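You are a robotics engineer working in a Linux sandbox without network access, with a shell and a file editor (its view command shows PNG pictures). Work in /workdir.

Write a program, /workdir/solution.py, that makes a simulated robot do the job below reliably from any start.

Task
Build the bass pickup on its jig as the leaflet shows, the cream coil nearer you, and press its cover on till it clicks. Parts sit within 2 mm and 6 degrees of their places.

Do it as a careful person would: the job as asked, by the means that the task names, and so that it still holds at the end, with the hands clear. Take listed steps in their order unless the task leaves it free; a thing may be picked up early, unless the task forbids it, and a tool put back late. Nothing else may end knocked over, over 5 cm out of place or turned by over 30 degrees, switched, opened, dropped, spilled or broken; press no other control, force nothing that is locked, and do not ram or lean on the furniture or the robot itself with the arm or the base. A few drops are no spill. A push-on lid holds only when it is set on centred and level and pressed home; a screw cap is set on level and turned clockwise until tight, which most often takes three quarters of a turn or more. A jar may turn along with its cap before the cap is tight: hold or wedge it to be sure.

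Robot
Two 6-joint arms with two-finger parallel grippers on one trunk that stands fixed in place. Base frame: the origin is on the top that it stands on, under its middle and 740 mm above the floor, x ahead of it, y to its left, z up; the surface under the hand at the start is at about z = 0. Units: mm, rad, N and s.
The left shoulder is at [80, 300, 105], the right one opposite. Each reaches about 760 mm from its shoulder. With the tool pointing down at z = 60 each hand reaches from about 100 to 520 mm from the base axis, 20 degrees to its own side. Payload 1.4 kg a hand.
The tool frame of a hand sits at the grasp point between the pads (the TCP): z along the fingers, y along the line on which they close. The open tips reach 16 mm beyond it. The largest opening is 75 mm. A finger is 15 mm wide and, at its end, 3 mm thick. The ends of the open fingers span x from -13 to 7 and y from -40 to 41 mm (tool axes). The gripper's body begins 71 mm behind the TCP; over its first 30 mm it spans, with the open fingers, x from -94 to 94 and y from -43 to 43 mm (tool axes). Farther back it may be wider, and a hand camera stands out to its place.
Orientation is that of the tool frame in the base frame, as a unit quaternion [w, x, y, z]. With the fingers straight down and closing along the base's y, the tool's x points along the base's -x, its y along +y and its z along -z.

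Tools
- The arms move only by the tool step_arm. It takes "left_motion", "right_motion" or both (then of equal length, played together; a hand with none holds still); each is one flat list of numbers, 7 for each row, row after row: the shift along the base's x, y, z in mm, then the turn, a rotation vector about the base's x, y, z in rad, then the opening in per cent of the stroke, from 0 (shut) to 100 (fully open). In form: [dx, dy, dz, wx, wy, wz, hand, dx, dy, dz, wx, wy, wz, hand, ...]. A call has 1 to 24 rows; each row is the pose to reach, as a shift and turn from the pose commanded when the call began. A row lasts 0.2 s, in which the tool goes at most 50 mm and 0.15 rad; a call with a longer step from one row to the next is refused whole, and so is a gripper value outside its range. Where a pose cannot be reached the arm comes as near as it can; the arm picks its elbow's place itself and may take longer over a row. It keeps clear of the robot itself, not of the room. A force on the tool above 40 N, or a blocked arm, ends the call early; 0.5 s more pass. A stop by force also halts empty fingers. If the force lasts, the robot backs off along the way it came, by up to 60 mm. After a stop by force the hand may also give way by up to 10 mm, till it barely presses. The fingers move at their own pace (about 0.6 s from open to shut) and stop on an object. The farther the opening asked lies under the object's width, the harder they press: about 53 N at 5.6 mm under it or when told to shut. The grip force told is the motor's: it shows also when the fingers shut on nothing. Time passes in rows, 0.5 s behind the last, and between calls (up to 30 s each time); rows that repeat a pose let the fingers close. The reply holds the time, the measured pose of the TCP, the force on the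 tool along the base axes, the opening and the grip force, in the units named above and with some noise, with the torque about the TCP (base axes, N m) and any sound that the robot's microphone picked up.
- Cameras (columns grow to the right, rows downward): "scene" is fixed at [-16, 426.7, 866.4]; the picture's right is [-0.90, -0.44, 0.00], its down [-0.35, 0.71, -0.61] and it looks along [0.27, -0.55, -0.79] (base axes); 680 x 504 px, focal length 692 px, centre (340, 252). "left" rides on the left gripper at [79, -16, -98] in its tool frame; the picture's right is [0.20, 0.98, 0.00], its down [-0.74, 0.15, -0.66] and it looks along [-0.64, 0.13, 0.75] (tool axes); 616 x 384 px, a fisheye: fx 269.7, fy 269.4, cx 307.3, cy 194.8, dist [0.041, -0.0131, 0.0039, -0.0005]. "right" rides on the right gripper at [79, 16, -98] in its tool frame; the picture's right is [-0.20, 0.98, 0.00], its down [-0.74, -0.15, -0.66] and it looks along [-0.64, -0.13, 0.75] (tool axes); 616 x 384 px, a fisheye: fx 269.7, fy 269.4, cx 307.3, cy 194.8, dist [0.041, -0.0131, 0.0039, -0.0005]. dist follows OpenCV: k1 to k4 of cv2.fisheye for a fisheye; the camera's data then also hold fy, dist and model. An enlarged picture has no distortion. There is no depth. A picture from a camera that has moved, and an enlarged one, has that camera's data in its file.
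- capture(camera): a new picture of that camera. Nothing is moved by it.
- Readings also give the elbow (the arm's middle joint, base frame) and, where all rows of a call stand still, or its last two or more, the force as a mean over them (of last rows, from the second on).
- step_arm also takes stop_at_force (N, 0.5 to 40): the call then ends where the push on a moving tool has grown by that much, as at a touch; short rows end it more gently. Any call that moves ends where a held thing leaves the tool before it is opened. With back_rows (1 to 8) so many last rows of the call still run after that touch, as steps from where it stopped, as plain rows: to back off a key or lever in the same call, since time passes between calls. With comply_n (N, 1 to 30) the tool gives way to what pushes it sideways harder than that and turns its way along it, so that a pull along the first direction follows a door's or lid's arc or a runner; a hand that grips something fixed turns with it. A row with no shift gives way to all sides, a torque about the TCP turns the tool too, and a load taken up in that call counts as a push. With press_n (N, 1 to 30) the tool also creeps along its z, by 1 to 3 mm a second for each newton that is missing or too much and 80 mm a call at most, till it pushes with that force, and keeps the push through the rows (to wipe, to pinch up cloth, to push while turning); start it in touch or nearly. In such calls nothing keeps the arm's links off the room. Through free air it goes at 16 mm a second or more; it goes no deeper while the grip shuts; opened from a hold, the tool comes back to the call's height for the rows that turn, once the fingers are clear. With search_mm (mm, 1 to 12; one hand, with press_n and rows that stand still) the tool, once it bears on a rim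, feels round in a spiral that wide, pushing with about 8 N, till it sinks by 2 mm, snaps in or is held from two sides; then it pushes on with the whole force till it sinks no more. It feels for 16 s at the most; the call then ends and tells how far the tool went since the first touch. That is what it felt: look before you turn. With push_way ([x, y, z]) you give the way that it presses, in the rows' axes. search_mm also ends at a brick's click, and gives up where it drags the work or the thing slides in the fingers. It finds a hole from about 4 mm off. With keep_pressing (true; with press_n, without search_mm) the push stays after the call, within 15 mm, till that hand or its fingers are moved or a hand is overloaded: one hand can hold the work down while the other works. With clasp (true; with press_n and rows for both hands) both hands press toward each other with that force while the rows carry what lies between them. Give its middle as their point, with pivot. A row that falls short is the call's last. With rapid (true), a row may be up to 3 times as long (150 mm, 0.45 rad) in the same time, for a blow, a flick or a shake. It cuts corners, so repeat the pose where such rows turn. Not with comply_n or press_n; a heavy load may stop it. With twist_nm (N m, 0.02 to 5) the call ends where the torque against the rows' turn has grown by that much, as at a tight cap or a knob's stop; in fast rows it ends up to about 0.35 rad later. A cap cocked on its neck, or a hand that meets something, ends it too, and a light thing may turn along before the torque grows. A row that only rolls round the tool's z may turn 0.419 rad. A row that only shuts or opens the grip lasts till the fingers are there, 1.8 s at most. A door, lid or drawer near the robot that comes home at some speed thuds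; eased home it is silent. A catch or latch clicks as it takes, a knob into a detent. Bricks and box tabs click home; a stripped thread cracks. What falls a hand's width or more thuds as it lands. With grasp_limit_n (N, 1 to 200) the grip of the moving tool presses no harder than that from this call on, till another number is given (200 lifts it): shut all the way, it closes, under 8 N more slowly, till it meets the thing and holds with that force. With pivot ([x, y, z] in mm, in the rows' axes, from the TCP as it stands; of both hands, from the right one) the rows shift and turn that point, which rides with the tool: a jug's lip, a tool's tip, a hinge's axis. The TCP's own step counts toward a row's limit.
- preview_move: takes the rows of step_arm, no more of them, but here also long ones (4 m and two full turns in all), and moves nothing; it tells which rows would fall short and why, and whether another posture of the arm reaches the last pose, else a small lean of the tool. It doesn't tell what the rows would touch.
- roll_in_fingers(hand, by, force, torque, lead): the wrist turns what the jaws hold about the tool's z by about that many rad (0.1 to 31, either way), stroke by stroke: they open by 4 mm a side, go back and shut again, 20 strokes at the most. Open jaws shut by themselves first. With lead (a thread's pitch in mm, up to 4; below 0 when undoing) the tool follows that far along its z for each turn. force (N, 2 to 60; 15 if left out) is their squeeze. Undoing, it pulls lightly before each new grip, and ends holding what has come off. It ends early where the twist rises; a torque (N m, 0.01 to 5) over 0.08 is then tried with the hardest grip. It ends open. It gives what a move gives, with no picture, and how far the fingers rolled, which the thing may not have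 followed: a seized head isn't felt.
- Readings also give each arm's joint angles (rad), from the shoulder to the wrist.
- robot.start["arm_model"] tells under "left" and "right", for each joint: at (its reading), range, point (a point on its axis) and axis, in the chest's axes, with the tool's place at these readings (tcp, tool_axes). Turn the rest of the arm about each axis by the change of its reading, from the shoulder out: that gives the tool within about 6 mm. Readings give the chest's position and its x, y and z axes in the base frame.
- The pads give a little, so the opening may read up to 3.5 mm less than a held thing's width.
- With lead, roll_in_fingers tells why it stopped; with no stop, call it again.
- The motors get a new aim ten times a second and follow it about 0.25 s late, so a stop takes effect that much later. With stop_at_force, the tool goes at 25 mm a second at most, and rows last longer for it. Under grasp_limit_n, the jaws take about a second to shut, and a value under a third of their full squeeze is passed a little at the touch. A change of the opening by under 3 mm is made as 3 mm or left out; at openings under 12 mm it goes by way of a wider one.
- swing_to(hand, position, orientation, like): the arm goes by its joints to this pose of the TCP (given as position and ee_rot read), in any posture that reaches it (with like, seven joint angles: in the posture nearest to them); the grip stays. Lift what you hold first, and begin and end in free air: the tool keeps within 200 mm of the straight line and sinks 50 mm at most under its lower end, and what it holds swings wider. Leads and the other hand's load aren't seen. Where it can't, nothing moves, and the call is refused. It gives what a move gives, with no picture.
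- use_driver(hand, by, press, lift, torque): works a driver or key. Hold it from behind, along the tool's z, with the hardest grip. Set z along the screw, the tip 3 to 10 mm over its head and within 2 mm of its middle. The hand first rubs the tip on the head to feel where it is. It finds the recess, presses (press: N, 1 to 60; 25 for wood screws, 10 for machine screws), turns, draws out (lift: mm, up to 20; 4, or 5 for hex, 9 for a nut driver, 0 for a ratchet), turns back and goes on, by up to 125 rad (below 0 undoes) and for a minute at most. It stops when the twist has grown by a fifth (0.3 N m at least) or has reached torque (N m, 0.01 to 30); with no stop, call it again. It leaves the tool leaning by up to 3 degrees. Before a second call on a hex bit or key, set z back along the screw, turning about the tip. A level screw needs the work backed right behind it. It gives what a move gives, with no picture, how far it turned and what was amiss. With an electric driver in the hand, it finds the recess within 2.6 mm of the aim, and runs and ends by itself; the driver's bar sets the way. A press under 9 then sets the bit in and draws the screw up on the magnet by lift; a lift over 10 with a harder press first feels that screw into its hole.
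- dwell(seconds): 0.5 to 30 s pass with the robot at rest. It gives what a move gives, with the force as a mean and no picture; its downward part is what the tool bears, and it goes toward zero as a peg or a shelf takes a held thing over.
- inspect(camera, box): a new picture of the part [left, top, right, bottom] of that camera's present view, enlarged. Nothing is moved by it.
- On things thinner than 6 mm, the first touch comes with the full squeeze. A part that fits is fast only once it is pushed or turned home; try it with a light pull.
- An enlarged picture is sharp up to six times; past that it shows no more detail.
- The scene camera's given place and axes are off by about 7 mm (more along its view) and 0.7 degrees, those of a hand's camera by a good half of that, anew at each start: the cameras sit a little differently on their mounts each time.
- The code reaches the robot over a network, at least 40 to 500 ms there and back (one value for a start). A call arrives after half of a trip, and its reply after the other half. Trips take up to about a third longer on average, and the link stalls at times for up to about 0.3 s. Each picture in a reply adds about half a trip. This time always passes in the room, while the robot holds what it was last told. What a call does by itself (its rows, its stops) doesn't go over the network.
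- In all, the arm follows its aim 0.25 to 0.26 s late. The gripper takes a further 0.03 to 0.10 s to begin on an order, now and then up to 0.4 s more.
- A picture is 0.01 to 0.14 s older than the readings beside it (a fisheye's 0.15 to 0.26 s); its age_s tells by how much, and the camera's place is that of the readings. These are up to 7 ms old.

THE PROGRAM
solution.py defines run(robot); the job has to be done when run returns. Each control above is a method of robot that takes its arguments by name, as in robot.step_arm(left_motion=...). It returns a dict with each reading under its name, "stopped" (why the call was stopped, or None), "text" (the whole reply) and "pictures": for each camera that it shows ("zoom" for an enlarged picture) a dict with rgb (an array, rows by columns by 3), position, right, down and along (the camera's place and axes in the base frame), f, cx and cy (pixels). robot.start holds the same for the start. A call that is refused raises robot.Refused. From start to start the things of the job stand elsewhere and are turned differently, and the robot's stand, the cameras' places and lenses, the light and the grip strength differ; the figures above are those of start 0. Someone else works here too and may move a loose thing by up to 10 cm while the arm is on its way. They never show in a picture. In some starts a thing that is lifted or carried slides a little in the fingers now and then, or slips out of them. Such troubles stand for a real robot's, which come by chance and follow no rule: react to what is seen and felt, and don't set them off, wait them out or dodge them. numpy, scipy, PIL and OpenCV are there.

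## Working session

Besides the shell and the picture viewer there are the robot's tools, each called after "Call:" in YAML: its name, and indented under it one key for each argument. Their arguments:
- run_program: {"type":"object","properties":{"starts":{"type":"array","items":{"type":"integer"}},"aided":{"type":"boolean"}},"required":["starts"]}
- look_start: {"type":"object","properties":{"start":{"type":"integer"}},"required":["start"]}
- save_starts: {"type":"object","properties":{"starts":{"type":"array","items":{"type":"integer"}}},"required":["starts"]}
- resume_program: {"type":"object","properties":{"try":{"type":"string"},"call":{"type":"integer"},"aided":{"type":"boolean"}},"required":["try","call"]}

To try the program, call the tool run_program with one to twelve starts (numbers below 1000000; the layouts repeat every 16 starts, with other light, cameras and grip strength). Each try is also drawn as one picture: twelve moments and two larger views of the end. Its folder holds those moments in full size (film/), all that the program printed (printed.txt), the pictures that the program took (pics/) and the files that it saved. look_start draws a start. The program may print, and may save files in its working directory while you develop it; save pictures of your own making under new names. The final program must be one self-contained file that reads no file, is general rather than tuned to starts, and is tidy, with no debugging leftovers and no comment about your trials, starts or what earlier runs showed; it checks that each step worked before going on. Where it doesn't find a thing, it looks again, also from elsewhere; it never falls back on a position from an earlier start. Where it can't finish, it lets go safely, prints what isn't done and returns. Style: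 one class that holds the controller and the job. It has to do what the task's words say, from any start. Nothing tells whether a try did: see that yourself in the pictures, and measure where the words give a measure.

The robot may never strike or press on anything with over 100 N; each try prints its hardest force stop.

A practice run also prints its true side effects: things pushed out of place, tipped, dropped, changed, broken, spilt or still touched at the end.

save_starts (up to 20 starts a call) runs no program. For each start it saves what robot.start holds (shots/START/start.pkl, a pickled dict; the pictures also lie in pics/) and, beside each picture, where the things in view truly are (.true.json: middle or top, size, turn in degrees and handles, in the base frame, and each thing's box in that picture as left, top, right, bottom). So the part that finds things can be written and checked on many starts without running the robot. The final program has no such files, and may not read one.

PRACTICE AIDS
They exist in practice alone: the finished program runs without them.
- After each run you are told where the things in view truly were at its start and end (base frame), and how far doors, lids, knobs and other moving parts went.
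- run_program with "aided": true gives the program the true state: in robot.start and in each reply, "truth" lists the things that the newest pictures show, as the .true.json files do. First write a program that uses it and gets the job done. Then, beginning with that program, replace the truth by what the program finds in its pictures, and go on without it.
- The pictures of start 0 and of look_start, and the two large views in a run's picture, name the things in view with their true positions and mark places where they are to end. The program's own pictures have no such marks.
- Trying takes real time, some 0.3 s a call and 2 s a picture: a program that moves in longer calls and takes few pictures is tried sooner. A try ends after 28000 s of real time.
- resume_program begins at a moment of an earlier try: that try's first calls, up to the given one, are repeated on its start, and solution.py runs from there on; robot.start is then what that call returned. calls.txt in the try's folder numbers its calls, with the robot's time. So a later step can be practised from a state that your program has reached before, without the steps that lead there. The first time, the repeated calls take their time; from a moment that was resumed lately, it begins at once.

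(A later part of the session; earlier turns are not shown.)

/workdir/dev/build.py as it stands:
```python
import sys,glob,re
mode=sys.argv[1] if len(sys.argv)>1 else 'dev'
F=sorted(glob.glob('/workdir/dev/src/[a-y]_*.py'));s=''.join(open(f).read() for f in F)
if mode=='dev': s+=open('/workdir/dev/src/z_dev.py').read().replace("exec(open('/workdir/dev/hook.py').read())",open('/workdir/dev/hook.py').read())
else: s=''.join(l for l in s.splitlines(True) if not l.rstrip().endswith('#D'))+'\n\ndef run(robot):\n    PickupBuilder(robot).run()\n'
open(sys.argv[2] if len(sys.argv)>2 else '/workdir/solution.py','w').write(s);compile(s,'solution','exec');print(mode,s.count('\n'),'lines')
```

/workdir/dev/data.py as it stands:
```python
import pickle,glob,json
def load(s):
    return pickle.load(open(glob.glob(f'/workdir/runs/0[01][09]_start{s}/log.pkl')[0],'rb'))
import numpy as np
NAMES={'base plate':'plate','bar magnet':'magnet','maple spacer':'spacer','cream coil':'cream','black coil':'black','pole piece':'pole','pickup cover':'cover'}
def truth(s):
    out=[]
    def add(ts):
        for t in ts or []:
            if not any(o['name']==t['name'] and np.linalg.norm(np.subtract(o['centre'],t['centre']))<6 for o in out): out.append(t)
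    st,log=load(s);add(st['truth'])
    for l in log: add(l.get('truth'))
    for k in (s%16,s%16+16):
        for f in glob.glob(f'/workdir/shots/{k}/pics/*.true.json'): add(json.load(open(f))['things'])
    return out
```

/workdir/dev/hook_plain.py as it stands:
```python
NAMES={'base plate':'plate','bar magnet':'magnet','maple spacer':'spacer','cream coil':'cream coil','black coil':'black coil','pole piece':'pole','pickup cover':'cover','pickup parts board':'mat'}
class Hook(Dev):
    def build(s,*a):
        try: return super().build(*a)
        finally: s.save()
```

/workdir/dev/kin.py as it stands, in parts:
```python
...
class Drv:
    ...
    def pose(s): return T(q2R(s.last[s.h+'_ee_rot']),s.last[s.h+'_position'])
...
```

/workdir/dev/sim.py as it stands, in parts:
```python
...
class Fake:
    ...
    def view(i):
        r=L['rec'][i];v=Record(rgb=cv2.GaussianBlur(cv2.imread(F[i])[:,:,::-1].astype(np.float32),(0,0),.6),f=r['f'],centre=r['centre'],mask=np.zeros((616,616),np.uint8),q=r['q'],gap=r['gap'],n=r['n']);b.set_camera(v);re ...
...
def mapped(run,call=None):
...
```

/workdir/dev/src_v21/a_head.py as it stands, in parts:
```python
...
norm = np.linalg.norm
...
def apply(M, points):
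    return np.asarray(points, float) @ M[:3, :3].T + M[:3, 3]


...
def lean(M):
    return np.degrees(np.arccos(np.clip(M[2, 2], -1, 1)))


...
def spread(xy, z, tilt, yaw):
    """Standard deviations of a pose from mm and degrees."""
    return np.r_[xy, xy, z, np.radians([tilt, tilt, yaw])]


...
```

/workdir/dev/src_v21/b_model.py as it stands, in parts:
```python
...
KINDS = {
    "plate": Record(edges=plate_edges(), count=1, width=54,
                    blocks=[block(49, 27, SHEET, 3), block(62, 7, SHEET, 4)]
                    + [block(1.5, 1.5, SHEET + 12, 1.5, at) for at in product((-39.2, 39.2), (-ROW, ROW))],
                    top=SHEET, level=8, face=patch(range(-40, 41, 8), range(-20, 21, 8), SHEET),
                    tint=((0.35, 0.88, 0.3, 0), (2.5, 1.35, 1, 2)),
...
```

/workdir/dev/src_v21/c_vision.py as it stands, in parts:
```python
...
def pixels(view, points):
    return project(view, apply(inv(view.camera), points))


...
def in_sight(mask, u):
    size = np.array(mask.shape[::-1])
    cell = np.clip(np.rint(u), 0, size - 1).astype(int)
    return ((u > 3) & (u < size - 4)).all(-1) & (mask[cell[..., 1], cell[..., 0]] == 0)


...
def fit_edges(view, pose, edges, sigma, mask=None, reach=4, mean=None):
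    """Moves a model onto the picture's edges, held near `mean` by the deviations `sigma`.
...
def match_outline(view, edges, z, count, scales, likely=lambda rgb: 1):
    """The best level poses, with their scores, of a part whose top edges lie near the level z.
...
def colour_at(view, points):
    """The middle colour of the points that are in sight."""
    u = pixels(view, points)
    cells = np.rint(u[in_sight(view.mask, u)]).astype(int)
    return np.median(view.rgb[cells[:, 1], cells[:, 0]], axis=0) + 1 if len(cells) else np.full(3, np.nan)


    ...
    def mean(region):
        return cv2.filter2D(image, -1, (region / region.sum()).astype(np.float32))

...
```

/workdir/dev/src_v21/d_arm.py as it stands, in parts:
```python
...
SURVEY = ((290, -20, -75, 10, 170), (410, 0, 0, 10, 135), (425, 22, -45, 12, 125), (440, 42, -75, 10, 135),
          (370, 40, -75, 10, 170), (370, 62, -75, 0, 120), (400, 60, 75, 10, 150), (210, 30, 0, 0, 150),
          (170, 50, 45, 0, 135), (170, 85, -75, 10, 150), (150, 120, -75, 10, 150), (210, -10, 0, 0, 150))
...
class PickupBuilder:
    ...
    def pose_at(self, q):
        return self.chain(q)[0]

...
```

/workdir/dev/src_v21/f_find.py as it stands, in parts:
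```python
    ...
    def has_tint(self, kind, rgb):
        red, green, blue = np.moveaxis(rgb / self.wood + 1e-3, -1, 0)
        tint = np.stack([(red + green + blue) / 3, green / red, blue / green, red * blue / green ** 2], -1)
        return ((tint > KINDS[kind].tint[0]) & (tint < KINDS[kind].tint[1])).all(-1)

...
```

```bash
cd /workdir; for s in 32 33 38 40 42 45; do echo "--- $s"; grep -E "DROP|TRUE|SETBACK|==|plan " runs/037_start$s/notes.txt | awk '/DROP/{c=0} {c++; if(c<9) print}' | cut -c1-130 | head -60; done
```

```text
--- 32
44 == plate [250.75  87.78  15.28] 0.81 80.80
44 plan 0.96 0.81 84.97 70 1.00 0 0.00
64 DROP plate [224.55 -83.84  30.08] 0
64 SETBACK at seat the plate slipped out of the fingers
70 SETBACK the plate does not show in its seat 
95 TRUE plate [210. -84.  32.] [18. 45.] 89.00
95 == plate [217.67 -86.16  20.97] 12.36 202.20
95 plan 41.03 14.90 86.86 59 0.75 0 0.00
124 == magnet [332.28  33.21  14.8 ] 1.35 285.40
124 plan 0.28 1.35 89.34 28 0.00 0 0.00
143 DROP magnet [262.44 -84.81  56.19] 0
143 SETBACK the magnet slipped out of the fingers 
169 TRUE magnet [238. -83.  25.] [22. 28.] -90.00
169 == magnet [245.23 -85.84  22.  ] 0.83 369.70
169 plan 0.35 0.83 89.80 28 0.00 0 0.00
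187 DROP magnet [262.9  -85.05  23.92] 0
187 SETBACK the magnet slipped out of the fingers 
214 TRUE magnet [256. -83.  21.] [18. 24.] -90.00
214 == magnet [262.57 -87.    18.43] 1.03 479.50
214 plan 1.14 1.03 89.47 28 0.00 0 0.00
271 == spacer [386.19 -86.39  14.84] 0.72 641.20
271 plan 0.56 0.72 89.47 21.00 0.00 0 0.00
293 DROP spacer [262.31 -83.74  24.68] 0
293 SETBACK the spacer slipped out of the fingers 
293 == spacer [420.65 -86.8   16.49] 0.68 680.30
294 plan 0.56 0.68 89.26 21.00 0.00 0 0.00
312 DROP spacer [263.47 -87.6   23.75] 0
312 SETBACK the spacer slipped out of the fingers 
339 TRUE spacer [ 327. -398.  170.] [165. 175.] 86.00
339 TRUE spacer [ 464. -294.  140.] [131. 149.] -180.00
339 TRUE spacer [ 469. -294.  134.] [125. 143.] -180.00
339 TRUE spacer [ 444. -139.  129.] [120. 137.] 158.00
339 TRUE spacer [ 449. -140.  123.] [114. 132.] 158.00
339 TRUE spacer [379.  -1. 141.] [136. 147.] 147.00
--- 33
44 == plate [ 160.86 -193.78    0.92] 0.38 70.30
46 plan 4.28 9.80 61.10 70 0.75 0 0.00
65 DROP plate [ 262.16 -137.43   29.81] 0
65 SETBACK at seat the plate slipped out of the fingers
71 == magnet [371.65 -16.01  14.74] 0.29 137.40
71 plan 0.27 0.29 89.41 28 0.00 0 0.00
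87 DROP magnet [ 262.65 -135.52   55.96] 0
87 SETBACK the magnet slipped out of the fingers 
113 TRUE magnet [ 340. -104.    3.] [0. 6.] -91.00
113 == magnet [ 330.85 -111.58    8.97] 1.11 206.40
113 plan 0.56 1.11 88.45 28 0.00 0 0.00
125 SETBACK the fingers did not get down beside the magnet 
125 == magnet [ 335.35 -103.59   -0.08] 0.53 255.90
126 plan 2.08 0.53 89.57 20 0.00 0 0.00
143 DROP magnet [ 301.98 -133.6    57.5 ] 0
143 SETBACK the magnet slipped out of the fingers 
169 TRUE magnet [ 262. -137.   24.] [20. 28.] -80.00
169 == magnet [ 259.15 -138.77   21.64] 0.45 324.10
169 plan 0.38 0.45 -79.65 28 0.00 0 0.00
207 == spacer [ 460.33 -134.24   15.43] 1.43 431.30
207 plan 0.54 1.43 89.54 21.00 0.00 0 0.00
248 == spacer [ 426.14 -133.98   15.81] 0.81 514.80
302 DROP black coil [ 249.05 -111.74   56.41] 0
302 SETBACK the black coil slipped out of the fingers 
328 TRUE black coil [157. -46.   7.] [ 0. 13.] 65.00
328 == black coil [153.6  -47.15   1.58] 0.70 658.80
330 plan 0.40 0.70 64.30 38 0.00 0 0.00
351 == cream coil [291.1  -22.14   1.86] 0.99 711.30
351 plan 1.70 0.99 164.55 38 3.15 0 0.00
368 DROP cream coil [ 262.34 -118.39   58.14] 0
368 SETBACK the cream coil slipped out of the fingers 
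394 TRUE cream coil [339. -46.  11.] [ 0. 22.] -79.00
419 TRUE cream coil [339. -46.  11.] [ 0. 22.] -79.00
419 SETBACK no cream coil was found 
444 TRUE cream coil [339. -46.  11.] [ 0. 22.] -79.00
469 TRUE cream coil [339. -46.  11.] [ 0. 22.] -79.00
469 == cream coil [374.12 102.47  20.84] 6.25 963.60
--- 38
44 == plate [448.74 -12.47  15.12] 0.26 80.50
44 plan 1.76 9.87 89.16 70 1.00 0 0.00
61 DROP plate [ 274.42 -128.8    55.59] 0
61 SETBACK the plate slipped out of the fingers 
88 TRUE plate [ 332. -101.   17.] [ 0. 34.] -90.00
88 == plate [337.21 -98.42  12.26] 20.32 190.40
88 plan 50.98 20.32 89.28 59 1.00 0 0.00
99 SETBACK the fingers did not get down beside the plate 
104 SETBACK the hand did not get where it was sent 
109 SETBACK the hand did not get where it was sent 
--- 40
44 == plate [165.44   9.48   1.65] 0.28 69.50
46 plan 1.39 0.28 123.49 70 1.00 0 0.00
78 == magnet [390.82 -21.98  14.61] 0.24 150.90
78 plan 0.27 0.24 89.29 28 0.00 0 0.00
93 DROP magnet [342.91 -74.57  68.13] 0
93 SETBACK the magnet slipped out of the fingers 
119 TRUE magnet [373. -11.  11.] [ 8. 14.] -146.00
119 == magnet [388.1  -18.35  12.24] 1.04 216.60
119 plan 0.29 1.04 32.94 28 0.00 0 0.00
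135 DROP magnet [334.95 -78.79  71.59] 0
135 SETBACK the magnet slipped out of the fingers 
160 TRUE magnet [329. -18.   7.] [ 0. 15.] -147.00
160 == magnet [344.54 -25.     7.06] 1.58 311.70
160 plan 0.29 1.58 31.63 28 0.00 0 0.00
201 == spacer [ 478.87 -141.61   14.75] 1.55 423.70
201 plan 0.57 1.55 89.11 21.00 0.00 0 0.00
245 == spacer [ 444.38 -141.25   15.53] 1.25 508.00
296 DROP black coil [ 292.7  -139.89   56.89] 0
296 SETBACK the black coil slipped out of the fingers 
322 == black coil [ 215.85 -118.23    1.1 ] 0.83 649.00
322 plan 3.18 0.83 76.49 30 0.00 0 0.00
343 == cream coil [255.89  21.1    2.04] 0.59 700.70
343 plan 1.70 0.59 -33.23 38 3.15 0 0.00
345 plan 1.70 0.24 146.64 38 3.15 0 0.00
363 DROP cream coil [ 268.67 -138.     57.64] 0
363 SETBACK the cream coil slipped out of the fingers 
389 TRUE cream coil [289. -28.   7.] [ 0. 13.] -24.00
389 == cream coil [304.46 -35.46   1.25] 0.41 779.60
389 plan 1.80 0.41 155.15 38 3.15 0 0.00
415 == pole [ 189. -147.    0.] 0.00 841.10
415 plan 1.73 0.00 165.00 25.50 3.25 0 0.00
434 == pole [ 147. -214.    0.] 0.00 897.20
581 DROP cover [ 284.56 -205.21   59.12] 0
581 SETBACK the cover slipped out of the fingers 
606 TRUE cover [ 262. -262.   11.] [ 0. 22.] -148.00
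606 == cover [ 275.49 -269.64    0.02] 0.22 1273.20
606 plan 0.16 0.22 31.23 68 0.00 0 0.00
--- 42
44 == plate [131.03   7.45  11.06] 8.18 72.10
46 plan 2.60 9.54 -16.61 70 0.75 0 0.00
76 == magnet [372.79 -14.05  14.01] 0.32 154.60
76 plan 0.27 0.32 89.60 28 0.00 0 0.00
97 DROP magnet [ 303.51 -133.08   56.82] 0
97 SETBACK the magnet slipped out of the fingers 
123 TRUE magnet [ 295. -129.   23.] [18. 28.] -111.00
123 == magnet [ 293.28 -127.86   15.79] 2.68 232.60
123 plan 7.72 9.59 68.60 28 0.00 0 0.00
141 DROP magnet [ 300.81 -131.41   24.38] 0
141 SETBACK the magnet slipped out of the fingers 
168 TRUE magnet [ 304. -134.   21.] [18. 24.] -88.00
168 == magnet [ 300.63 -136.99   14.02] 1.34 336.50
168 plan 13.05 1.34 -88.14 28 0.00 0 0.00
239 SETBACK the magnet is not home 
239 == magnet [ 264.3  -134.15   21.82] 1.69 521.70
240 plan 0.38 1.69 89.52 28 0.00 0 0.00
473 DROP black coil [220.47 -98.37  53.48] 0
473 SETBACK the black coil slipped out of the fingers 
498 TRUE black coil [178. -73.   7.] [ 0. 13.] -149.00
498 == black coil [175.16 -71.78   2.43] 0.27 1045.80
498 plan 0.06 0.27 30.42 38 0.00 0 0.00
521 == cream coil [ 122.56 -149.56    1.83] 0.59 1102.50
523 plan 1.70 0.59 -6.97 38 3.15 0 0.00
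539 DROP cream coil [ 141.9  -151.23   59.9 ] 0
539 SETBACK the cream coil slipped out of the fingers 
564 TRUE cream coil [ 126. -151.    7.] [ 0. 13.] -8.00
564 == cream coil [ 122.4  -149.42    1.69] 0.85 1173.00
566 plan 2.26 0.85 -8.34 38 3.15 0 0.00
594 == pole [ 159.1 -191.     0. ] 0.00 1239.50
596 plan 1.74 0.00 135.00 25.50 3.25 0 0.00
631 == pole [ 317.1 -139.     0. ] 0.00 1324.10
--- 45
44 == plate [262.69  13.73  11.46] 11.29 73.40
44 plan 1.54 11.29 75.00 70 1.00 0 0.00
74 == magnet [369.84 -18.66  14.28] 0.30 152.80
74 plan 0.27 0.30 89.07 28 0.00 0 0.00
92 DROP magnet [ 299.24 -136.54   25.86] 0
92 SETBACK the magnet slipped out of the fingers 
119 TRUE magnet [ 302. -134.   21.] [18. 24.] -90.00
119 == magnet [ 296.13 -137.55   17.05] 0.55 229.80
119 plan 2.56 0.55 88.83 28 0.00 0 0.00
136 DROP magnet [ 297.58 -136.13   25.63] 0
136 SETBACK the magnet slipped out of the fingers 
163 TRUE magnet [ 305. -134.   21.] [18. 24.] -89.00
163 == magnet [ 297.94 -137.53   17.74] 0.35 333.00
163 plan 2.06 0.35 90.37 28 0.00 0 0.00
201 == spacer [ 456.7  -137.01   16.74] 1.16 440.90
201 plan 0.54 1.16 -91.03 21.00 0.00 0 0.00
216 DROP spacer [ 386.86 -115.04   58.13] 0
216 SETBACK the spacer slipped out of the fingers 
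216 == spacer [ 422.76 -136.67   16.72] 0.90 467.70
216 plan 0.54 0.90 -91.20 21.00 0.00 0 0.00
232 DROP spacer [ 362.4  -119.56   57.39] 0
232 SETBACK the spacer slipped out of the fingers 
257 TRUE spacer [ 411. -127.   11.] [ 8. 13.] -93.00
257 TRUE spacer [ 389. -129.   11.] [ 8. 13.] -110.00
257 == spacer [ 212.23 -139.54   16.16] 1.19 534.20
257 plan 1.47 1.19 88.76 21.00 0.00 0 0.00
261 SETBACK the spacer is not where it was seen 
288 TRUE spacer [ 411. -127.   11.] [ 8. 13.] -93.00
```

```bash
cd /workdir; awk '$1>=88 && $1<=112' runs/037_start38/notes.txt | cut -c1-330; echo; awk '$1>=232 && $1<=300' runs/037_start45/notes.txt | cut -c1-200; cat dev/show.py; cat dev/sim.py
```

```text
88 mat 7610.27 268 [ 422. -130.]
88 border [ 1.   -0.02  0.  ] 565.57 232.28
88 border [ 0. -1.  0.] 410.86 387.31
88 found plate [337.21 -98.42  12.26   0.32]
88 found cover [  74.77 -101.94    2.83    0.71] [ 59.22 -91.44   2.78   0.17]
88 found black coil [319.94  40.14   1.88   0.71] [319.15  21.12   2.56   0.28]
88 found cream coil [ 197.47 -179.14    0.94    0.76] [ 188.09 -162.08    2.04    0.2 ]
88 found magnet [383.74 -11.92  14.33   0.71] [ 218.1  -131.18   15.74    0.16]
88 found spacer [ 437.19 -130.34   14.91    0.67] [ 471.11 -130.14   14.91    0.62] [ 461.73 -136.15   16.35    0.39]
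88 poles 180,-309,12:0.68 216,-89,12:0.60 280,-280,12:0.59 263,51,12:0.52 332,-231,12:0.52 412,-371,12:0.50 449,-384,12:0.41 525,-160,12:0.39 -26,64,12:0.24 465,-108,20:0.17 -41,-332,4:0.16 -95,-161,12:0.16
88 TRUE plate [ 332. -101.   17.] [ 0. 34.] -90.00
88 == plate [337.21 -98.42  12.26] 20.32 190.40
88 plan 50.98 20.32 89.28 59 1.00 0 0.00
90 track 0.91 23.40 11.64
92 track 0.99 23.79 12.31
95   touch 1 13.84 [4.9 3.1 5.6]
95 felt -0.26 [4.9 3.1 5.6]
99 !! stopped in row 3 (right hand): the force on the tool changed by as much as was asked; the commanded pose now lies on the row's line, as far along as the tool got stopped in row 3 (right hand): the force on the tool changed by as much as was asked; the commanded pose now lies on the row's line, as far along as the tool got
99 down [-6.5  -0.48  8.64] [-0.3  0.4  0.7]
99 SETBACK the fingers did not get down beside the plate 
100 !! None right hand out of reach, approached as far as the arm can: row 1 (row 1: joint 4 at its end (1 is at the shoulder); short by 10.0 mm and 0.0 rad)
102 !! None right hand out of reach, approached as far as the arm can: row 1 (row 1: joint 4 at its end (1 is at the shoulder); short by 7.0 mm and 0.0 rad)
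103 !! None right hand out of reach, approached as far as the arm can: row 1 (row 1: joint 4 at its end (1 is at the shoulder); short by 17.0 mm and 0.122 rad)
104 !! None right hand out of reach, approached as far as the arm can: row 1 (row 1: joint 4 at its end (1 is at the shoulder); short by 17.0 mm and 0.122 rad)
104 SETBACK the hand did not get where it was sent 
105 !! None right hand out of reach, approached as far as the arm can: row 1 (row 1: joint 4 at its end (1 is at the shoulder); short by 8.0 mm and 0.0 rad)
107 !! None right hand out of reach, approached as far as the arm can: row 1 (row 1: joint 4 at its end (1 is at the shoulder); short by 8.0 mm and 0.0 rad)
108 !! None right hand out of reach, approached as far as the arm can: row 1 (row 1: joint 4 at its end (1 is at the shoulder); short by 17.0 mm and 0.122 rad)
109 !! None right hand out of reach, approached as far as the arm can: row 1 (row 1: joint 4 at its end (1 is at the shoulder); short by 17.0 mm and 0.122 rad)
109 SETBACK the hand did not get where it was sent 
110 !! None right hand out of reach, approached as far as the arm can: row 1 (row 1: joint 4 at its end (1 is at the shoulder); short by 8.0 mm and 0.0 rad)
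112 !! None right hand out of reach, approached as far as the arm can: row 1 (row 1: joint 4 at its end (1 is at the shoulder); short by 7.0 mm and 0.0 rad)

232 DROP spacer [ 362.4  -119.56   57.39] 0
232 SETBACK the spacer slipped out of the fingers 
257 mat 7597.28 268 [ 407.9 -136.1]
257 border [ 1.   -0.03  0.  ] 557.61 213.07
257 border [-0.02 -1.    0.  ] 411.67 376.72
257 found cover [ 166.07 -228.86    0.23    0.63] [ 150.23 -218.03   -0.26    0.18]
257 found black coil [145.31 -34.99   1.34   0.66] [127.97 -41.01  -0.09   0.15]
257 found cream coil [289.09  31.64   7.02   0.2 ] [291.68  11.7    2.09   0.06]
257 found spacer [ 212.23 -139.54   16.16    0.38] [311.04 242.81  15.15   0.3 ] [345.2  118.68  16.04   0.3 ]
257 poles 161,-154,12:0.53 389,-377,12:0.52 518,-65,12:0.48 504,22,12:0.48 514,-106,12:0.45 338,-75,12:0.39 356,-256,20:0.37 454,-86,20:0.35 532,-65,4:0.19 520,22,4:0.17 100,-402,4:0.17 -114,-230,4:0.
257 TRUE spacer [ 411. -127.   11.] [ 8. 13.] -93.00
257 TRUE spacer [ 389. -129.   11.] [ 8. 13.] -110.00
257 == spacer [ 212.23 -139.54   16.16] 1.19 534.20
257 plan 1.47 1.19 88.76 21.00 0.00 0 0.00
259 track 0.74 0.02 14.44
261 track 0.59 0.01 14.93
261 SETBACK the spacer is not where it was seen 
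288 mat 7585.50 268 [ 407.9 -136.1]
288 border [ 1.   -0.03  0.  ] 557.61 210.45
288 border [-0.02 -1.    0.  ] 411.67 382.07
288 found cover [ 166.22 -228.62   -0.07    0.61] [ 150.37 -218.63   -0.63    0.16]
288 found black coil [145.16 -34.97   1.54   0.66] [127.77 -40.86   0.31   0.15]
288 found cream coil [290.33  31.75   4.22   0.31] [289.51  50.56   6.43   0.09]
288 found spacer [ 215.98 -176.87   16.19    0.39] [342.19 116.83  17.13   0.37] [ 211.78 -139.44   16.97    0.3 ]
288 poles 161,-153,12:0.54 389,-377,12:0.52 518,-65,12:0.48 504,23,12:0.47 515,-106,12:0.46 338,-75,12:0.40 454,-86,20:0.36 355,-256,20:0.35 533,-65,4:0.20 529,198,12:0.20 9,-315,12:0.19 95,-403,4:0.1
288 TRUE spacer [ 411. -127.   11.] [ 8. 13.] -93.00
288 TRUE spacer [ 389. -129.   11.] [ 8. 13.] -110.00
288 == spacer [ 215.98 -176.87   16.19] 1.67 613.70
288 plan 1.56 1.67 88.98 21.00 0.00 0 0.00
290 track 0.65 0.02 17.59
290 SETBACK the spacer is not where it was seen 
290 == spacer [342.19 116.83  17.13] 0.54 641.20
290 plan 3.07 17.98 -2.14 21.00 0.00 0 0.00
292 track 0.69 0.04 20.87
292 SETBACK the spacer is not where it was seen 
# show.py RUN n[:x0,y0,x1,y1] ... [-raw] [-sSIZE]  -> v/s.png
import sys,glob,pickle,json,os
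exec(''.join(open(f'/workdir/dev/src/{n}.py').read() for n in('a_head','b_model','c_vision')))
def picfile(run,n): return sorted(glob.glob(f'{run}/pics/*_zoom.png'),key=lambda f:int(os.path.basename(f).split('_')[0]))[n]
def tile(run,arg,size,raw,L):
    n,_,box=arg.partition(':');i=max(k for k,r in enumerate(L['rec']) if r['n']<=int(n));r=L['rec'][i];im=cv2.imread(picfile(run,i))
    b=[int(x) for x in box.split(',')] if box else [0,0,616,616];k=size/(b[2]-b[0])
    im=cv2.resize(im[b[1]:b[3],b[0]:b[2]],None,fx=k,fy=k,interpolation=cv2.INTER_CUBIC if k>1 else cv2.INTER_AREA);best={}
    for f in r['fits']:
        if f[0] not in best or f[4]>best[f[0]][4]: best[f[0]]=f
    hand=None
    for kind,cam,p0,p1,share,count,E in ([] if raw else best.values()):
        v=Record(camera=cam,f=r['f'],centre=r['centre'],mask=np.zeros((616,616),np.uint8));v.mask=masked(v,[apply(cam@inv(L['mount']),x) for x in hand_bodies(r['gap'])])
        for p in visible_edges(v,p1,E.astype(float),v.mask)[2]: cv2.circle(im,tuple(np.rint(((p+.5-b[:2])*k-.5)*16).astype(int)),14,(0,255,0) if kind=='build' else (0,0,255),-1,cv2.LINE_AA,4)
    cv2.putText(im,os.path.basename(run)[-7:]+' %d '%r['n']+' '.join('%s %.2f'%(k[:5],f[4]) for k,f in best.items()),(3,14),0,.45,(0,255,255),1);return cv2.resize(im,(size,size))
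if __name__=='__main__':
    raw='-raw' in sys.argv;size=int(([a[2:] for a in sys.argv if a.startswith('-s')]+[400])[0]);T=[];box=''
    for a in sys.argv[1:]:
        if a.startswith('-b'): box=':'+a[2:] if a[2:] else ''
        elif a.startswith('-'): pass
        elif '_' in a: run=glob.glob('/workdir/runs/'+a.replace('_','_start'))[0];L=pickle.load(open(run+'/log.pkl','rb'))
        else: T.append(tile(run,a if ':' in a else a+box,size,raw,L))
    w=min(len(T),1600//size);T+=[T[0]*0]*(-len(T)%w);cv2.imwrite('/workdir/v/s.png',np.vstack([np.hstack(T[i:i+w]) for i in range(0,len(T),w)]))
# offline helpers: a builder without a robot
import sys,os,subprocess,glob,json;sys.path.insert(0,'/workdir/dev')
subprocess.run(['python3','/workdir/dev/build.py','dev','/tmp/sol_dev.py'],stdout=subprocess.DEVNULL);exec(compile(open('/tmp/sol_dev.py').read(),'/tmp/sol_dev.py','exec'))
import data
os.chdir('/tmp')
class Fake:
    Refused=Exception
    def __init__(s,st): s.start=st
def offline(st):
    b=Hook(Fake(st));b.out=sys.stdout;return b
TR=pickle.load(open('/workdir/dev/truth.pkl','rb'))
def old_builder(s):
    """builder with the old survey logs, calibrated"""
    st,log=data.load(s);b=offline(st);b.note=lambda *a:None;b.fitted=lambda *a:None;b.all=[];b.fviews=[]
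    for l in log:
        if l.get('kind') in('survey','cal','finger'):
            b.take_in(l['reading']);v=make_view(l['pic']);v.q,v.gap,v.n=b.q,b.gap,-1;b.set_camera(v);(b.fviews if l['kind']=='finger' else b.all).append(v)
    b.views=b.all[:9];return b
def run_builder(run):
    run=glob.glob('/workdir/runs/'+run.replace('_','_start'))[0];L=pickle.load(open(run+'/log.pkl','rb'));b=offline(L['start']);b.note=lambda *a:None;b.fitted=lambda *a:None
    F=sorted(glob.glob(f'{run}/pics/*_zoom.png'),key=lambda f:int(os.path.basename(f).split('_')[0]));b.L=L
    def view(i):
        r=L['rec'][i];v=Record(rgb=cv2.GaussianBlur(cv2.imread(F[i])[:,:,::-1].astype(np.float32),(0,0),.6),f=r['f'],centre=r['centre'],mask=np.zeros((616,616),np.uint8),q=r['q'],gap=r['gap'],n=r['n']);b.set_camera(v);return v
    b.view=view;k=[i for i,r in enumerate(L['rec']) if r['f']>500][0];b.all=[view(i) for i in range(k)];b.fviews=[view(i) for i in range(k,k+3)];b.views=b.all[:len(SURVEY)];return b
def recal(b):
    it=iter(b.all[len(b.views):]);fv=iter(b.fviews if len(b.fviews)==3 else [b.fviews[k] for k in(4,1,0)]);n=[len(b.all)-len(b.views)]
    def look(box=WIDE):
        v=next(fv) if box==FINGERS else next(it);b.gap=v.gap;return v
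    def wr(p):
        n[0]-=1;return n[0]>=0
    b.look=look;b.travel=lambda p:None;b.set_opening=lambda w:None;b.within_reach=wr;b.find_jig();b.calibrate()
    for k in('look','travel','set_opening','within_reach'): del b.__dict__[k]
    return b
def true_things(s):
    out=[]
    for t in TR[32+s%16]:
        if t['name'] in NAMES:
            k=NAMES[t['name']];c=np.array(t['centre']);P=shift(c[0],c[1],t['foot_top_z'][0])@turn(t['yaw'])
            if k=='pole' and c[2]<6: P=shift(c[0],c[1],4.75)@turn(t['yaw'],90)@shift(z=-12)
            out.append(new_thing(k,P))
    return out
def report(b,s):
    T=true_things(s);mid=lambda t:apply(t.pose,(0,0,12 if t.kind=='pole' else 0));o=[]
    d=np.median([mid(b.parts(k)[0])-mid([t for t in T if t.kind==k][0]) for k in('magnet','cover','mat') if b.parts(k)],0)*[1,1,0]
    ok=lambda p,t:p.kind==t.kind and norm((mid(p)-mid(t)-d)[:2])<15
    for t in T:
        m=[p for p in b.things if ok(p,t)]
        if not m: o.append('MISS %s %d,%d'%(t.kind,*t.pose[:2,3]))
        elif t.kind=='pole' and abs(mid(m[0])[2]-mid(t)[2])>3: o.append('LEVEL %d,%d'%(*t.pose[:2,3],))
    o+=['false %s %d,%d,%d:%.2f'%(p.kind,*mid(p),p.rating) for p in b.things[4:] if not any(ok(p,t) for t in T)]
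    print(s,s%16,*['%s %.2f'%(k[:3],min(p.rating for p in b.parts(k))) for k in('plate','cover','black coil','cream coil','magnet','spacer') if b.parts(k)],'pole',np.array([p.rating for p in b.parts('pole') if any(ok(p,t) for t in T)][-3:]),*o,flush=True)
def mapped(run,call=None):
    b=run_builder(run);L=b.L;b.errors,b.mount=L['errors'],L['mount']
    T=L['things'] if call is None else [r for r in L['rec'] if r['n']<=call][-1]['things']
    b.things=[new_thing(k,p) for k,p,_ in T]
    for t,(k,p,bu) in zip(b.things,T): t.built=bu
    b.borders,b.wood=L.get('borders') if isinstance(L.get('borders'),list) else [],L.get('wood')
    b.jig=b.parts('jig',True)[0];b.note=print;b.set_opening=lambda *a,**k:None;b.robot.r.preview_move=lambda **k:{'text':'ok'}
    b.q=b.solve(shift(*b.jig.pose[:2,3],80)@DOWN);b.hand=b.pose_at(b.q+b.errors);return b
```

```bash
cd /workdir; cat > dev/d1.py <<'EOF'
exec(open('/workdir/dev/sim.py').read())
b=mapped('037_38',92)
print(np.degrees(b.limits).T, np.degrees(b.errors))
for r in b.L['rec']:
    if 88<r['n']<200: print(r['n'],np.degrees(r['q']),b.pose_at(r['q']+b.errors)[:3,3],lean(b.pose_at(r['q']+b.errors)))
EOF
python3 dev/d1.py; awk '$1>=112 && $1<=160' runs/037_start38/notes.txt | cut -c1-200; python3 dev/show.py 037_38 -s520 90 92 037_45 -raw 245
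```

```text
112 !! None right hand out of reach, approached as far as the arm can: row 1 (row 1: joint 4 at its end (1 is at the shoulder); short by 7.0 mm and 0.0 rad)
113 !! None right hand out of reach, approached as far as the arm can: row 1 (row 1: joint 4 at its end (1 is at the shoulder); short by 17.0 mm and 0.122 rad)
114 !! None right hand out of reach, approached as far as the arm can: row 1 (row 1: joint 4 at its end (1 is at the shoulder); short by 17.0 mm and 0.122 rad)
114 SETBACK the hand did not get where it was sent 
115 !! None right hand out of reach, approached as far as the arm can: row 1 (row 1: joint 4 at its end (1 is at the shoulder); short by 8.0 mm and 0.0 rad)
117 !! None right hand out of reach, approached as far as the arm can: row 1 (row 1: joint 4 at its end (1 is at the shoulder); short by 7.0 mm and 0.0 rad)
118 !! None right hand out of reach, approached as far as the arm can: row 1 (row 1: joint 4 at its end (1 is at the shoulder); short by 18.0 mm and 0.122 rad)
119 !! None right hand out of reach, approached as far as the arm can: row 1 (row 1: joint 4 at its end (1 is at the shoulder); short by 17.0 mm and 0.122 rad)
119 SETBACK the hand did not get where it was sent 
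120 !! None right hand out of reach, approached as far as the arm can: row 1 (row 1: joint 4 at its end (1 is at the shoulder); short by 7.0 mm and 0.0 rad)
122 !! None right hand out of reach, approached as far as the arm can: row 1 (row 1: joint 4 at its end (1 is at the shoulder); short by 8.0 mm and 0.0 rad)
123 !! None right hand out of reach, approached as far as the arm can: row 1 (row 1: joint 4 at its end (1 is at the shoulder); short by 17.0 mm and 0.122 rad)
124 !! None right hand out of reach, approached as far as the arm can: row 1 (row 1: joint 4 at its end (1 is at the shoulder); short by 17.0 mm and 0.122 rad)
124 SETBACK the hand did not get where it was sent 
125 !! None right hand out of reach, approached as far as the arm can: row 1 (row 1: joint 4 at its end (1 is at the shoulder); short by 7.0 mm and 0.0 rad)
127 !! None right hand out of reach, approached as far as the arm can: row 1 (row 1: joint 4 at its end (1 is at the shoulder); short by 8.0 mm and 0.0 rad)
128 !! None right hand out of reach, approached as far as the arm can: row 1 (row 1: joint 4 at its end (1 is at the shoulder); short by 18.0 mm and 0.122 rad)
129 !! None right hand out of reach, approached as far as the arm can: row 1 (row 1: joint 4 at its end (1 is at the shoulder); short by 17.0 mm and 0.122 rad)
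129 SETBACK the hand did not get where it was sent 
130 !! None right hand out of reach, approached as far as the arm can: row 1 (row 1: joint 4 at its end (1 is at the shoulder); short by 7.0 mm and 0.0 rad)
132 !! None right hand out of reach, approached as far as the arm can: row 1 (row 1: joint 4 at its end (1 is at the shoulder); short by 8.0 mm and 0.0 rad)
133 !! None right hand out of reach, approached as far as the arm can: row 1 (row 1: joint 4 at its end (1 is at the shoulder); short by 17.0 mm and 0.122 rad)
134 !! None right hand out of reach, approached as far as the arm can: row 1 (row 1: joint 4 at its end (1 is at the shoulder); short by 15.0 mm and 0.122 rad)
134 SETBACK the hand did not get where it was sent 
135 !! None right hand out of reach, approached as far as the arm can: row 1 (row 1: joint 4 at its end (1 is at the shoulder); short by 7.0 mm and 0.0 rad)
137 !! None right hand out of reach, approached as far as the arm can: row 1 (row 1: joint 4 at its end (1 is at the shoulder); short by 7.0 mm and 0.0 rad)Traceback (most recent call last):
  File "/workdir/dev/d1.py", line 2, in <module>
    b=mapped('037_38',92)
  File "<string>", line 53, in mapped
  File "<string>", line 20, in run_builder
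  File "<string>", line 10, in offline
  File "/tmp/sol_dev.py", line 1831, in __init__
    s.rng=np.random.default_rng(int(os.getcwd().split('start')[-1])+SEED)
                                ~~~^^^^^^^^^^^^^^^^^^^^^^^^^^^^^^^^
ValueError: invalid literal for int() with base 10: '/tmp'
```

View /workdir/v/s.png

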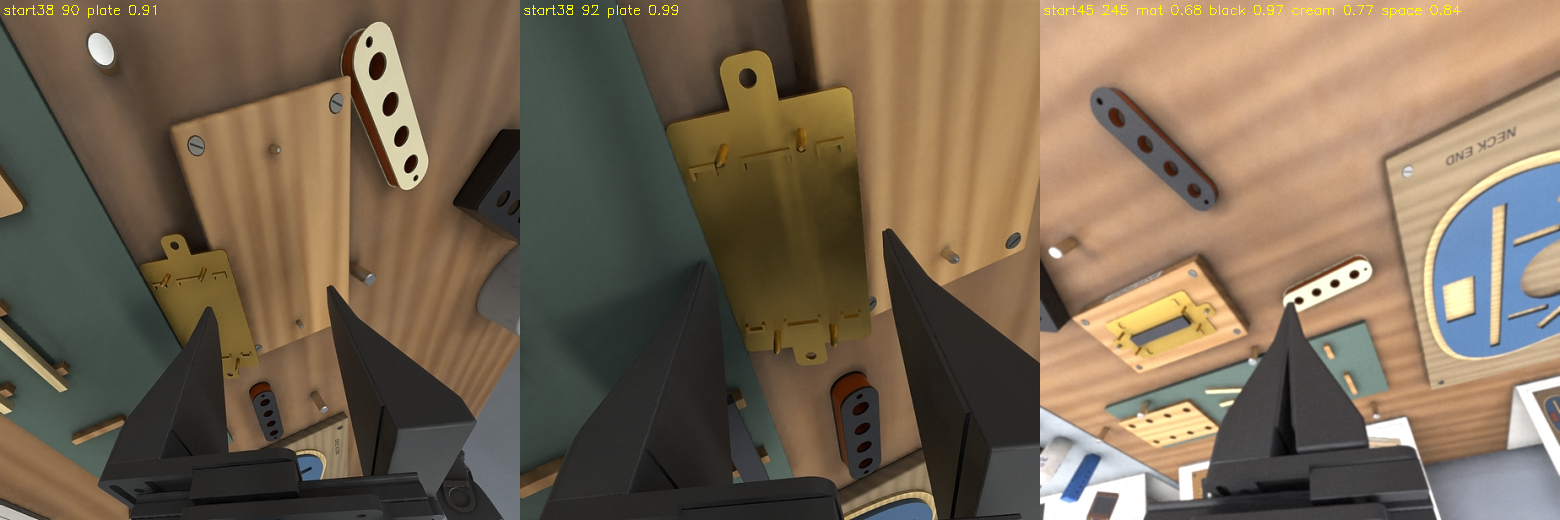

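```bash
cd /workdir; sed -i "s/int(os.getcwd().split('start')\[-1\])+SEED/int('0'+''.join(c for c in os.getcwd().split('start')[-1] if c.isdigit()))+SEED/" dev/hook_drop.py; cp dev/hook_plain.py dev/hook.py; python3 dev/d1.py;  awk '$1>=138 && $1<=175' runs/037_start38/notes.txt | cut -c1-200; grep -n "" runs/037_start38/calls.txt | sed -n 97,106p
```

```text
[[-148.  -88.    2.  -88.    2. -118.]
 [ 173.  118.  175.   88.  178.  118.]] [ 0.   -0.04  0.24 -1.62  0.33  5.71]
90 [ 35.24  28.56  83.41  86.16  77.42 -61.56] [ 300.94 -126.     58.5 ] 159.39686295386184
92 [ 35.26  42.77  70.02  87.75  76.82 -62.19] [334.84 -99.78  21.11] 157.102278528784
140 [-28.72  -0.68  92.26  80.42  87.84  60.22] [ 334.16 -397.84  167.1 ] 170.40380588776108
142 [-0.2  33.67 53.37 83.93 88.97 -5.52] [ 471.28 -299.03  136.72] 169.52771550597066
144 [17.92 31.23 61.3  77.72 88.96 35.1 ] [ 451.31 -140.91  121.78] 168.79797398126556
146 [36.03 33.07 55.55 82.41 88.68 63.18] [388.38  -6.54 137.38] 169.54680789020495
148 [33.38 17.09 71.13 83.19 88.76 62.86] [344.26 -60.27 169.84] 169.93798690106243
150 [55.4  24.87 70.83 85.77 89.54 62.85] [232.9   23.44 123.13] 179.87052434148495
152 [ 66.39  23.18  68.05  80.22  90.69 -74.03] [259.99  47.39 147.37] 169.96443425704626
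154 [30.53 -3.14 97.97 86.47 90.06 -5.94] [ 242.65 -193.96  150.69] 179.58113046967915
156 [ 58.9  -14.45 111.06  85.18  89.6  -41.09] [ 167.76 -170.27  135.25] 179.63009302258902
158 [ 69.06 -26.67 115.54  83.13  87.15  53.12] [  76.22 -130.09  150.22] 170.24433288696534
160 [102.15 -31.36 117.94  85.02  86.61  51.53] [ -15.78 -169.48  149.8 ] 169.70842561448077
162 [-10.14  -3.54  98.9   86.18  89.74  -5.32] [ 265.39 -336.67  148.48] 179.8658486503408
164 [ 34.95  31.92  77.29  86.07  78.97 -61.46] [ 326.74 -115.85   58.19] 162.56591168214695
166 [ 35.18  36.68  78.22  80.85  78.96 -61.69] [ 336.26 -107.6    21.74] 162.18000481470577
179 [-29.17  -0.96  91.69  81.32  87.9   60.01] [ 331.12 -399.03  170.69] 170.4518236621889
181 [-0.22 32.73 55.29 83.06 89.21 -5.44] [ 468.34 -299.9   134.99] 169.64253673848515
183 [18.12 31.74 59.53 78.57 88.93 35.19] [ 453.31 -138.53  126.18] 168.38447573085242
185 [35.94 33.41 55.42 82.27 88.57 62.98] [389.54  -6.23 135.66] 169.61110165538912
187 [32.84 16.57 72.13 82.71 88.54 62.7 ] [344.58 -63.41 168.64] 169.9146192783375
189 [55.96 25.22 70.9  85.39 89.69 63.18] [231.07  26.35 120.53] 179.91549820030335
191 [ 66.14  23.15  67.85  80.78  90.68 -74.28] [260.89  44.98 148.25] 170.3030635666898
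193 [30.63 -2.92 97.94 86.18 90.67 -5.61] [ 244.67 -194.27  149.87] 178.9712196835001
195 [ 58.98 -14.39 110.85  85.66  89.43 -41.09] [ 166.47 -170.93  136.14] 179.2747162101232
197 [ 69.12 -27.2  115.92  82.97  87.24  53.07] [  75.96 -131.11  149.79] 169.9667826852857
199 [101.98 -30.66 117.68  84.91  86.69  51.65] [ -15.6  -167.35  149.43] 170.05904706539124
162 mat 7608.66 268 [ 422. -128.]
162 border [ 1.   -0.02  0.  ] 565.57 218.15
162 border [ 0. -1.  0.] 410.86 382.13
162 found plate [337.76 -98.48  13.3    0.29] [328.7  -99.31  15.4    0.11]
162 found cover [  74.64 -101.69    2.64    0.71] [  90.05 -113.14    2.28    0.17]
162 found black coil [319.88  40.29   2.3    0.7 ] [319.67  21.09   1.69   0.28]
162 found cream coil [ 197.56 -178.25    1.47    0.69] [ 187.66 -161.65    2.34    0.23]
162 found magnet [384.63 -11.44  14.16   0.69] [ 217.29 -129.39   15.6     0.19]
162 found spacer [ 437.45 -130.12   15.28    0.69] [ 471.16 -130.13   14.9     0.64] [ 463.38 -136.88   15.49    0.42]
162 poles 180,-309,12:0.67 217,-89,12:0.58 280,-280,12:0.58 332,-231,12:0.52 263,52,12:0.48 412,-371,12:0.48 449,-384,12:0.40 524,-160,12:0.40 -28,65,12:0.27 323,199,12:0.21 465,-108,20:0.20 -39,-333,
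162 TRUE plate [ 332. -101.   17.] [ 0. 34.] -90.00
162 == plate [337.76 -98.48  13.3 ] 17.45 335.30
162 plan 46.14 17.45 89.40 70 1.00 0 0.00
164 track 0.88 18.23 10.92
166 track 0.87 19.15 11.90
169   touch 1 14.05 [2.8 1.4 2.9]
169 felt 0.13 [2.8 1.4 2.9]
172 !! stopped in row 3 (right hand): the force on the tool changed by as much as was asked; the commanded pose now lies on the row's line, as far along as the tool got stopped in row 3 (right hand): 
173 !! stopped in row 3 (right hand): the force on the tool changed by as much as was asked; the commanded pose now lies on the row's line, as far along as the tool got stopped in row 3 (right hand): 
173 down [-3.19  7.74 10.44] [-1.2 -1.4  0.7]
173 SETBACK the fingers did not get down beside the plate 
97:97 237.9 s step_arm
98:98 239.3 s step_arm
99:99 240.9 s step_arm
100:100 242.1 s step_arm
101:101 244.8 s step_arm
102:102 245.9 s step_arm
103:103 247.1 s step_arm
104:104 248.4 s step_arm
105:105 249.6 s step_arm
106:106 250.9 s step_arm
```

```bash
cd /workdir; cat >> dev/sim.py <<'EOF'
def surveyed(run,call):
    """the builder as it was just before find_parts at this call"""
    b=mapped(run,call);R=b.L['rec'];k=max(i for i,r in enumerate(R) if r['n']<=call)
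    b.first=[b.view(i) for i in range(len(SURVEY))];b.views=[b.view(i) for i in range(k-len(SURVEY)+1,k+1)];b.note=lambda *a:None
    return b
EOF
cat > dev/d2.py <<'EOF'
exec(open('/workdir/dev/sim.py').read())
import time
b=surveyed('037_45',257)
model=KINDS['spacer']
T=[np.array([403,-131]),np.array([381,-133])]
for v in b.views:
    for t in T:
        u=pixels(v,np.r_[t,13]);
        if in_sight(v.mask,u):
            def likely(rgb):
                tinted = np.float32(b.has_tint('spacer', cv2.GaussianBlur(rgb, (0, 0), 0.8)))
                return np.minimum(cv2.GaussianBlur(tinted, (0, 0), model.width / 4) / 0.4, 1)
            for name,lk in (('tint',likely),('none',lambda r:1)):
              for sc in ((1,),(0.96,)):
                P=match_outline(v,model.edges,21,20,sc,lk)
                k=min(range(20),key=lambda k:norm(P[k][1][:2,3]-t));p=P[k][1]
                f=fit_edges(v,p,model.edges,spread(4,6,2,3));c=colour_at(v,apply(p,model.face))/b.wood
                print(v.n,t,name,sc,k,'%.2f'%P[k][0],p[:3,3],'share %.2f'%f.share,f.pose[:3,3],c.mean().round(2),(c[1:]/c[:2]))
EOF
python3 dev/d2.py;  python3 dev/show.py 037_45 -raw -s520 237 239 241 243 249 251
```

```text
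239 [ 403 -131] tint (1,) 0 0.72 [ 403.64 -130.44   15.  ] share 0.72 [ 405.05 -131.01    9.  ] 1.32 [1.28 1.09]
239 [ 403 -131] tint (0.96,) 0 0.66 [ 405.22 -131.68    6.29] share 0.74 [ 405.1  -131.06    8.68] 1.32 [1.28 1.1 ]
239 [ 403 -131] none (1,) 0 0.72 [ 403.64 -130.44   15.  ] share 0.72 [ 405.05 -131.01    9.  ] 1.32 [1.28 1.09]
239 [ 403 -131] none (0.96,) 0 0.66 [ 405.22 -131.68    6.29] share 0.74 [ 405.1  -131.06    8.68] 1.32 [1.28 1.1 ]
239 [ 381 -133] tint (1,) 1 0.69 [ 382.64 -131.44   15.  ] share 0.58 [ 382.79 -132.62    8.65] 1.35 [1.28 1.15]
239 [ 381 -133] tint (0.96,) 1 0.66 [ 383.35 -132.72    6.29] share 0.57 [ 382.82 -132.67    8.36] 1.35 [1.28 1.16]
239 [ 381 -133] none (1,) 1 0.69 [ 382.64 -131.44   15.  ] share 0.58 [ 382.79 -132.62    8.65] 1.35 [1.28 1.15]
239 [ 381 -133] none (0.96,) 1 0.66 [ 383.35 -132.72    6.29] share 0.57 [ 382.82 -132.67    8.36] 1.35 [1.28 1.16]
241 [ 403 -131] tint (1,) 0 0.66 [ 402.39 -126.41   15.  ] share 0.71 [ 404.38 -128.75   12.3 ] 1.31 [1.28 1.09]
241 [ 403 -131] tint (0.96,) 1 0.60 [ 406.1  -133.29    5.44] share 0.73 [ 407.21 -133.66    5.56] 1.31 [1.28 1.09]
241 [ 403 -131] none (1,) 0 0.66 [ 402.39 -126.41   15.  ] share 0.71 [ 404.38 -128.75   12.3 ] 1.31 [1.28 1.09]
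241 [ 403 -131] none (0.96,) 1 0.60 [ 406.1  -133.29    5.44] share 0.73 [ 407.21 -133.66    5.56] 1.31 [1.28 1.09]
241 [ 381 -133] tint (1,) 1 0.66 [ 380.39 -128.41   15.  ] share 0.63 [ 381.9  -129.07   14.2 ] 1.31 [1.28 1.09]
241 [ 381 -133] tint (0.96,) 0 0.61 [ 383.18 -135.37    5.44] share 0.63 [ 383.72 -133.48    8.27] 1.31 [1.28 1.09]
241 [ 381 -133] none (1,) 1 0.66 [ 380.39 -128.41   15.  ] share 0.63 [ 381.9  -129.07   14.2 ] 1.31 [1.28 1.09]
241 [ 381 -133] none (0.96,) 0 0.61 [ 383.18 -135.37    5.44] share 0.63 [ 383.72 -133.48    8.27] 1.31 [1.28 1.09]
243 [ 403 -131] tint (1,) 0 0.66 [ 401.28 -129.41   15.  ] share 0.63 [ 403.44 -130.46   12.76] 1.32 [1.28 1.09]
243 [ 403 -131] tint (0.96,) 1 0.58 [ 406.5  -134.33    4.04] share 0.56 [ 408.09 -135.39    3.82] 1.32 [1.28 1.09]
243 [ 403 -131] none (1,) 1 0.66 [ 401.28 -129.41   15.  ] share 0.63 [ 403.44 -130.46   12.76] 1.32 [1.28 1.09]
243 [ 403 -131] none (0.96,) 2 0.58 [ 406.5  -134.33    4.04] share 0.56 [ 408.09 -135.39    3.82] 1.32 [1.28 1.09]
243 [ 381 -133] tint (1,) 1 0.66 [ 380.28 -131.41   15.  ] share 0.62 [ 381.97 -132.52   12.11] 1.32 [1.28 1.09]
243 [ 381 -133] tint (0.96,) 0 0.60 [ 384.63 -136.41    4.04] share 0.62 [ 383.3  -134.07    8.87] 1.31 [1.27 1.09]
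243 [ 381 -133] none (1,) 2 0.66 [ 380.28 -131.41   15.  ] share 0.62 [ 381.97 -132.52   12.11] 1.32 [1.28 1.09]
243 [ 381 -133] none (0.96,) 1 0.60 [ 384.63 -136.41    4.04] share 0.62 [ 383.3  -134.07    8.87] 1.31 [1.27 1.09]
245 [ 381 -133] tint (1,) 5 0.40 [ 396.88 -191.5    15.  ] share 0.63 [ 395.33 -192.93   15.55] 0.71 [1.03 0.95]
245 [ 381 -133] tint (0.96,) 2 0.42 [ 405.72 -202.06    5.86] share 0.60 [ 403.95 -203.43    6.29] 0.85 [1.04 0.97]
245 [ 381 -133] none (1,) 14 0.41 [ 334.88 -115.5    15.  ] share 0.51 [ 334.9  -116.31   17.16] 0.52 [1.34 1.14]
245 [ 381 -133] none (0.96,) 16 0.41 [ 342.18 -120.81    5.86] share 0.52 [ 342.59 -122.39    7.52] 0.54 [1.25 1.11]
251 [ 403 -131] tint (1,) 0 0.68 [ 395.37 -137.42   15.  ] share 0.59 [ 396.13 -137.61   15.15] 1.31 [1.28 1.07]
251 [ 403 -131] tint (0.96,) 1 0.60 [ 405.39 -131.64    5.34] share 0.70 [ 404.03 -133.16    7.02] 1.3 [1.27 1.07]
251 [ 403 -131] none (1,) 0 0.68 [ 395.37 -137.42   15.  ] share 0.59 [ 396.13 -137.61   15.15] 1.31 [1.28 1.07]
251 [ 403 -131] none (0.96,) 2 0.60 [ 405.39 -131.64    5.34] share 0.70 [ 404.03 -133.16    7.02] 1.3 [1.27 1.07]
251 [ 381 -133] tint (1,) 1 0.64 [ 374.37 -138.42   15.  ] share 0.66 [ 376.02 -138.34   14.1 ] 1.3 [1.27 1.07]
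251 [ 381 -133] tint (0.96,) 0 0.60 [ 383.52 -133.73    5.34] share 0.64 [ 383.41 -134.59    6.39] 1.3 [1.27 1.07]
251 [ 381 -133] none (1,) 2 0.64 [ 374.37 -138.42   15.  ] share 0.66 [ 376.02 -138.34   14.1 ] 1.3 [1.27 1.07]
251 [ 381 -133] none (0.96,) 1 0.60 [ 383.52 -133.73    5.34] share 0.64 [ 383.41 -134.59    6.39] 1.3 [1.27 1.07]
257 [ 403 -131] tint (1,) 3 0.53 [ 390.94 -146.94   15.  ] share 0.59 [ 391.77 -145.51   17.99] 1.0 [1.22 1.09]
257 [ 403 -131] tint (0.96,) 1 0.59 [ 402.33 -138.24    4.78] share 0.61 [ 401.53 -136.11    7.3 ] 1.32 [1.28 1.1 ]
257 [ 403 -131] none (1,) 11 0.43 [ 393.94 -134.94   15.  ] share 0.54 [ 394.29 -135.85   15.11] 1.32 [1.28 1.11]
257 [ 403 -131] none (0.96,) 1 0.59 [ 402.33 -138.24    4.78] share 0.61 [ 401.53 -136.11    7.3 ] 1.32 [1.28 1.1 ]
257 [ 381 -133] tint (1,) 2 0.58 [ 373.94 -144.94   15.  ] share 0.67 [ 373.2  -142.97   16.9 ] 1.34 [1.28 1.14]
257 [ 381 -133] tint (0.96,) 2 0.59 [ 382.54 -137.2     4.78] share 0.63 [ 381.5  -136.1     4.78] 1.31 [1.27 1.14]
257 [ 381 -133] none (1,) 11 0.43 [ 393.94 -134.94   15.  ] share 0.54 [ 394.29 -135.85   15.11] 1.32 [1.28 1.11]
257 [ 381 -133] none (0.96,) 2 0.59 [ 382.54 -137.2     4.78] share 0.63 [ 381.5  -136.1     4.78] 1.31 [1.27 1.14]
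```

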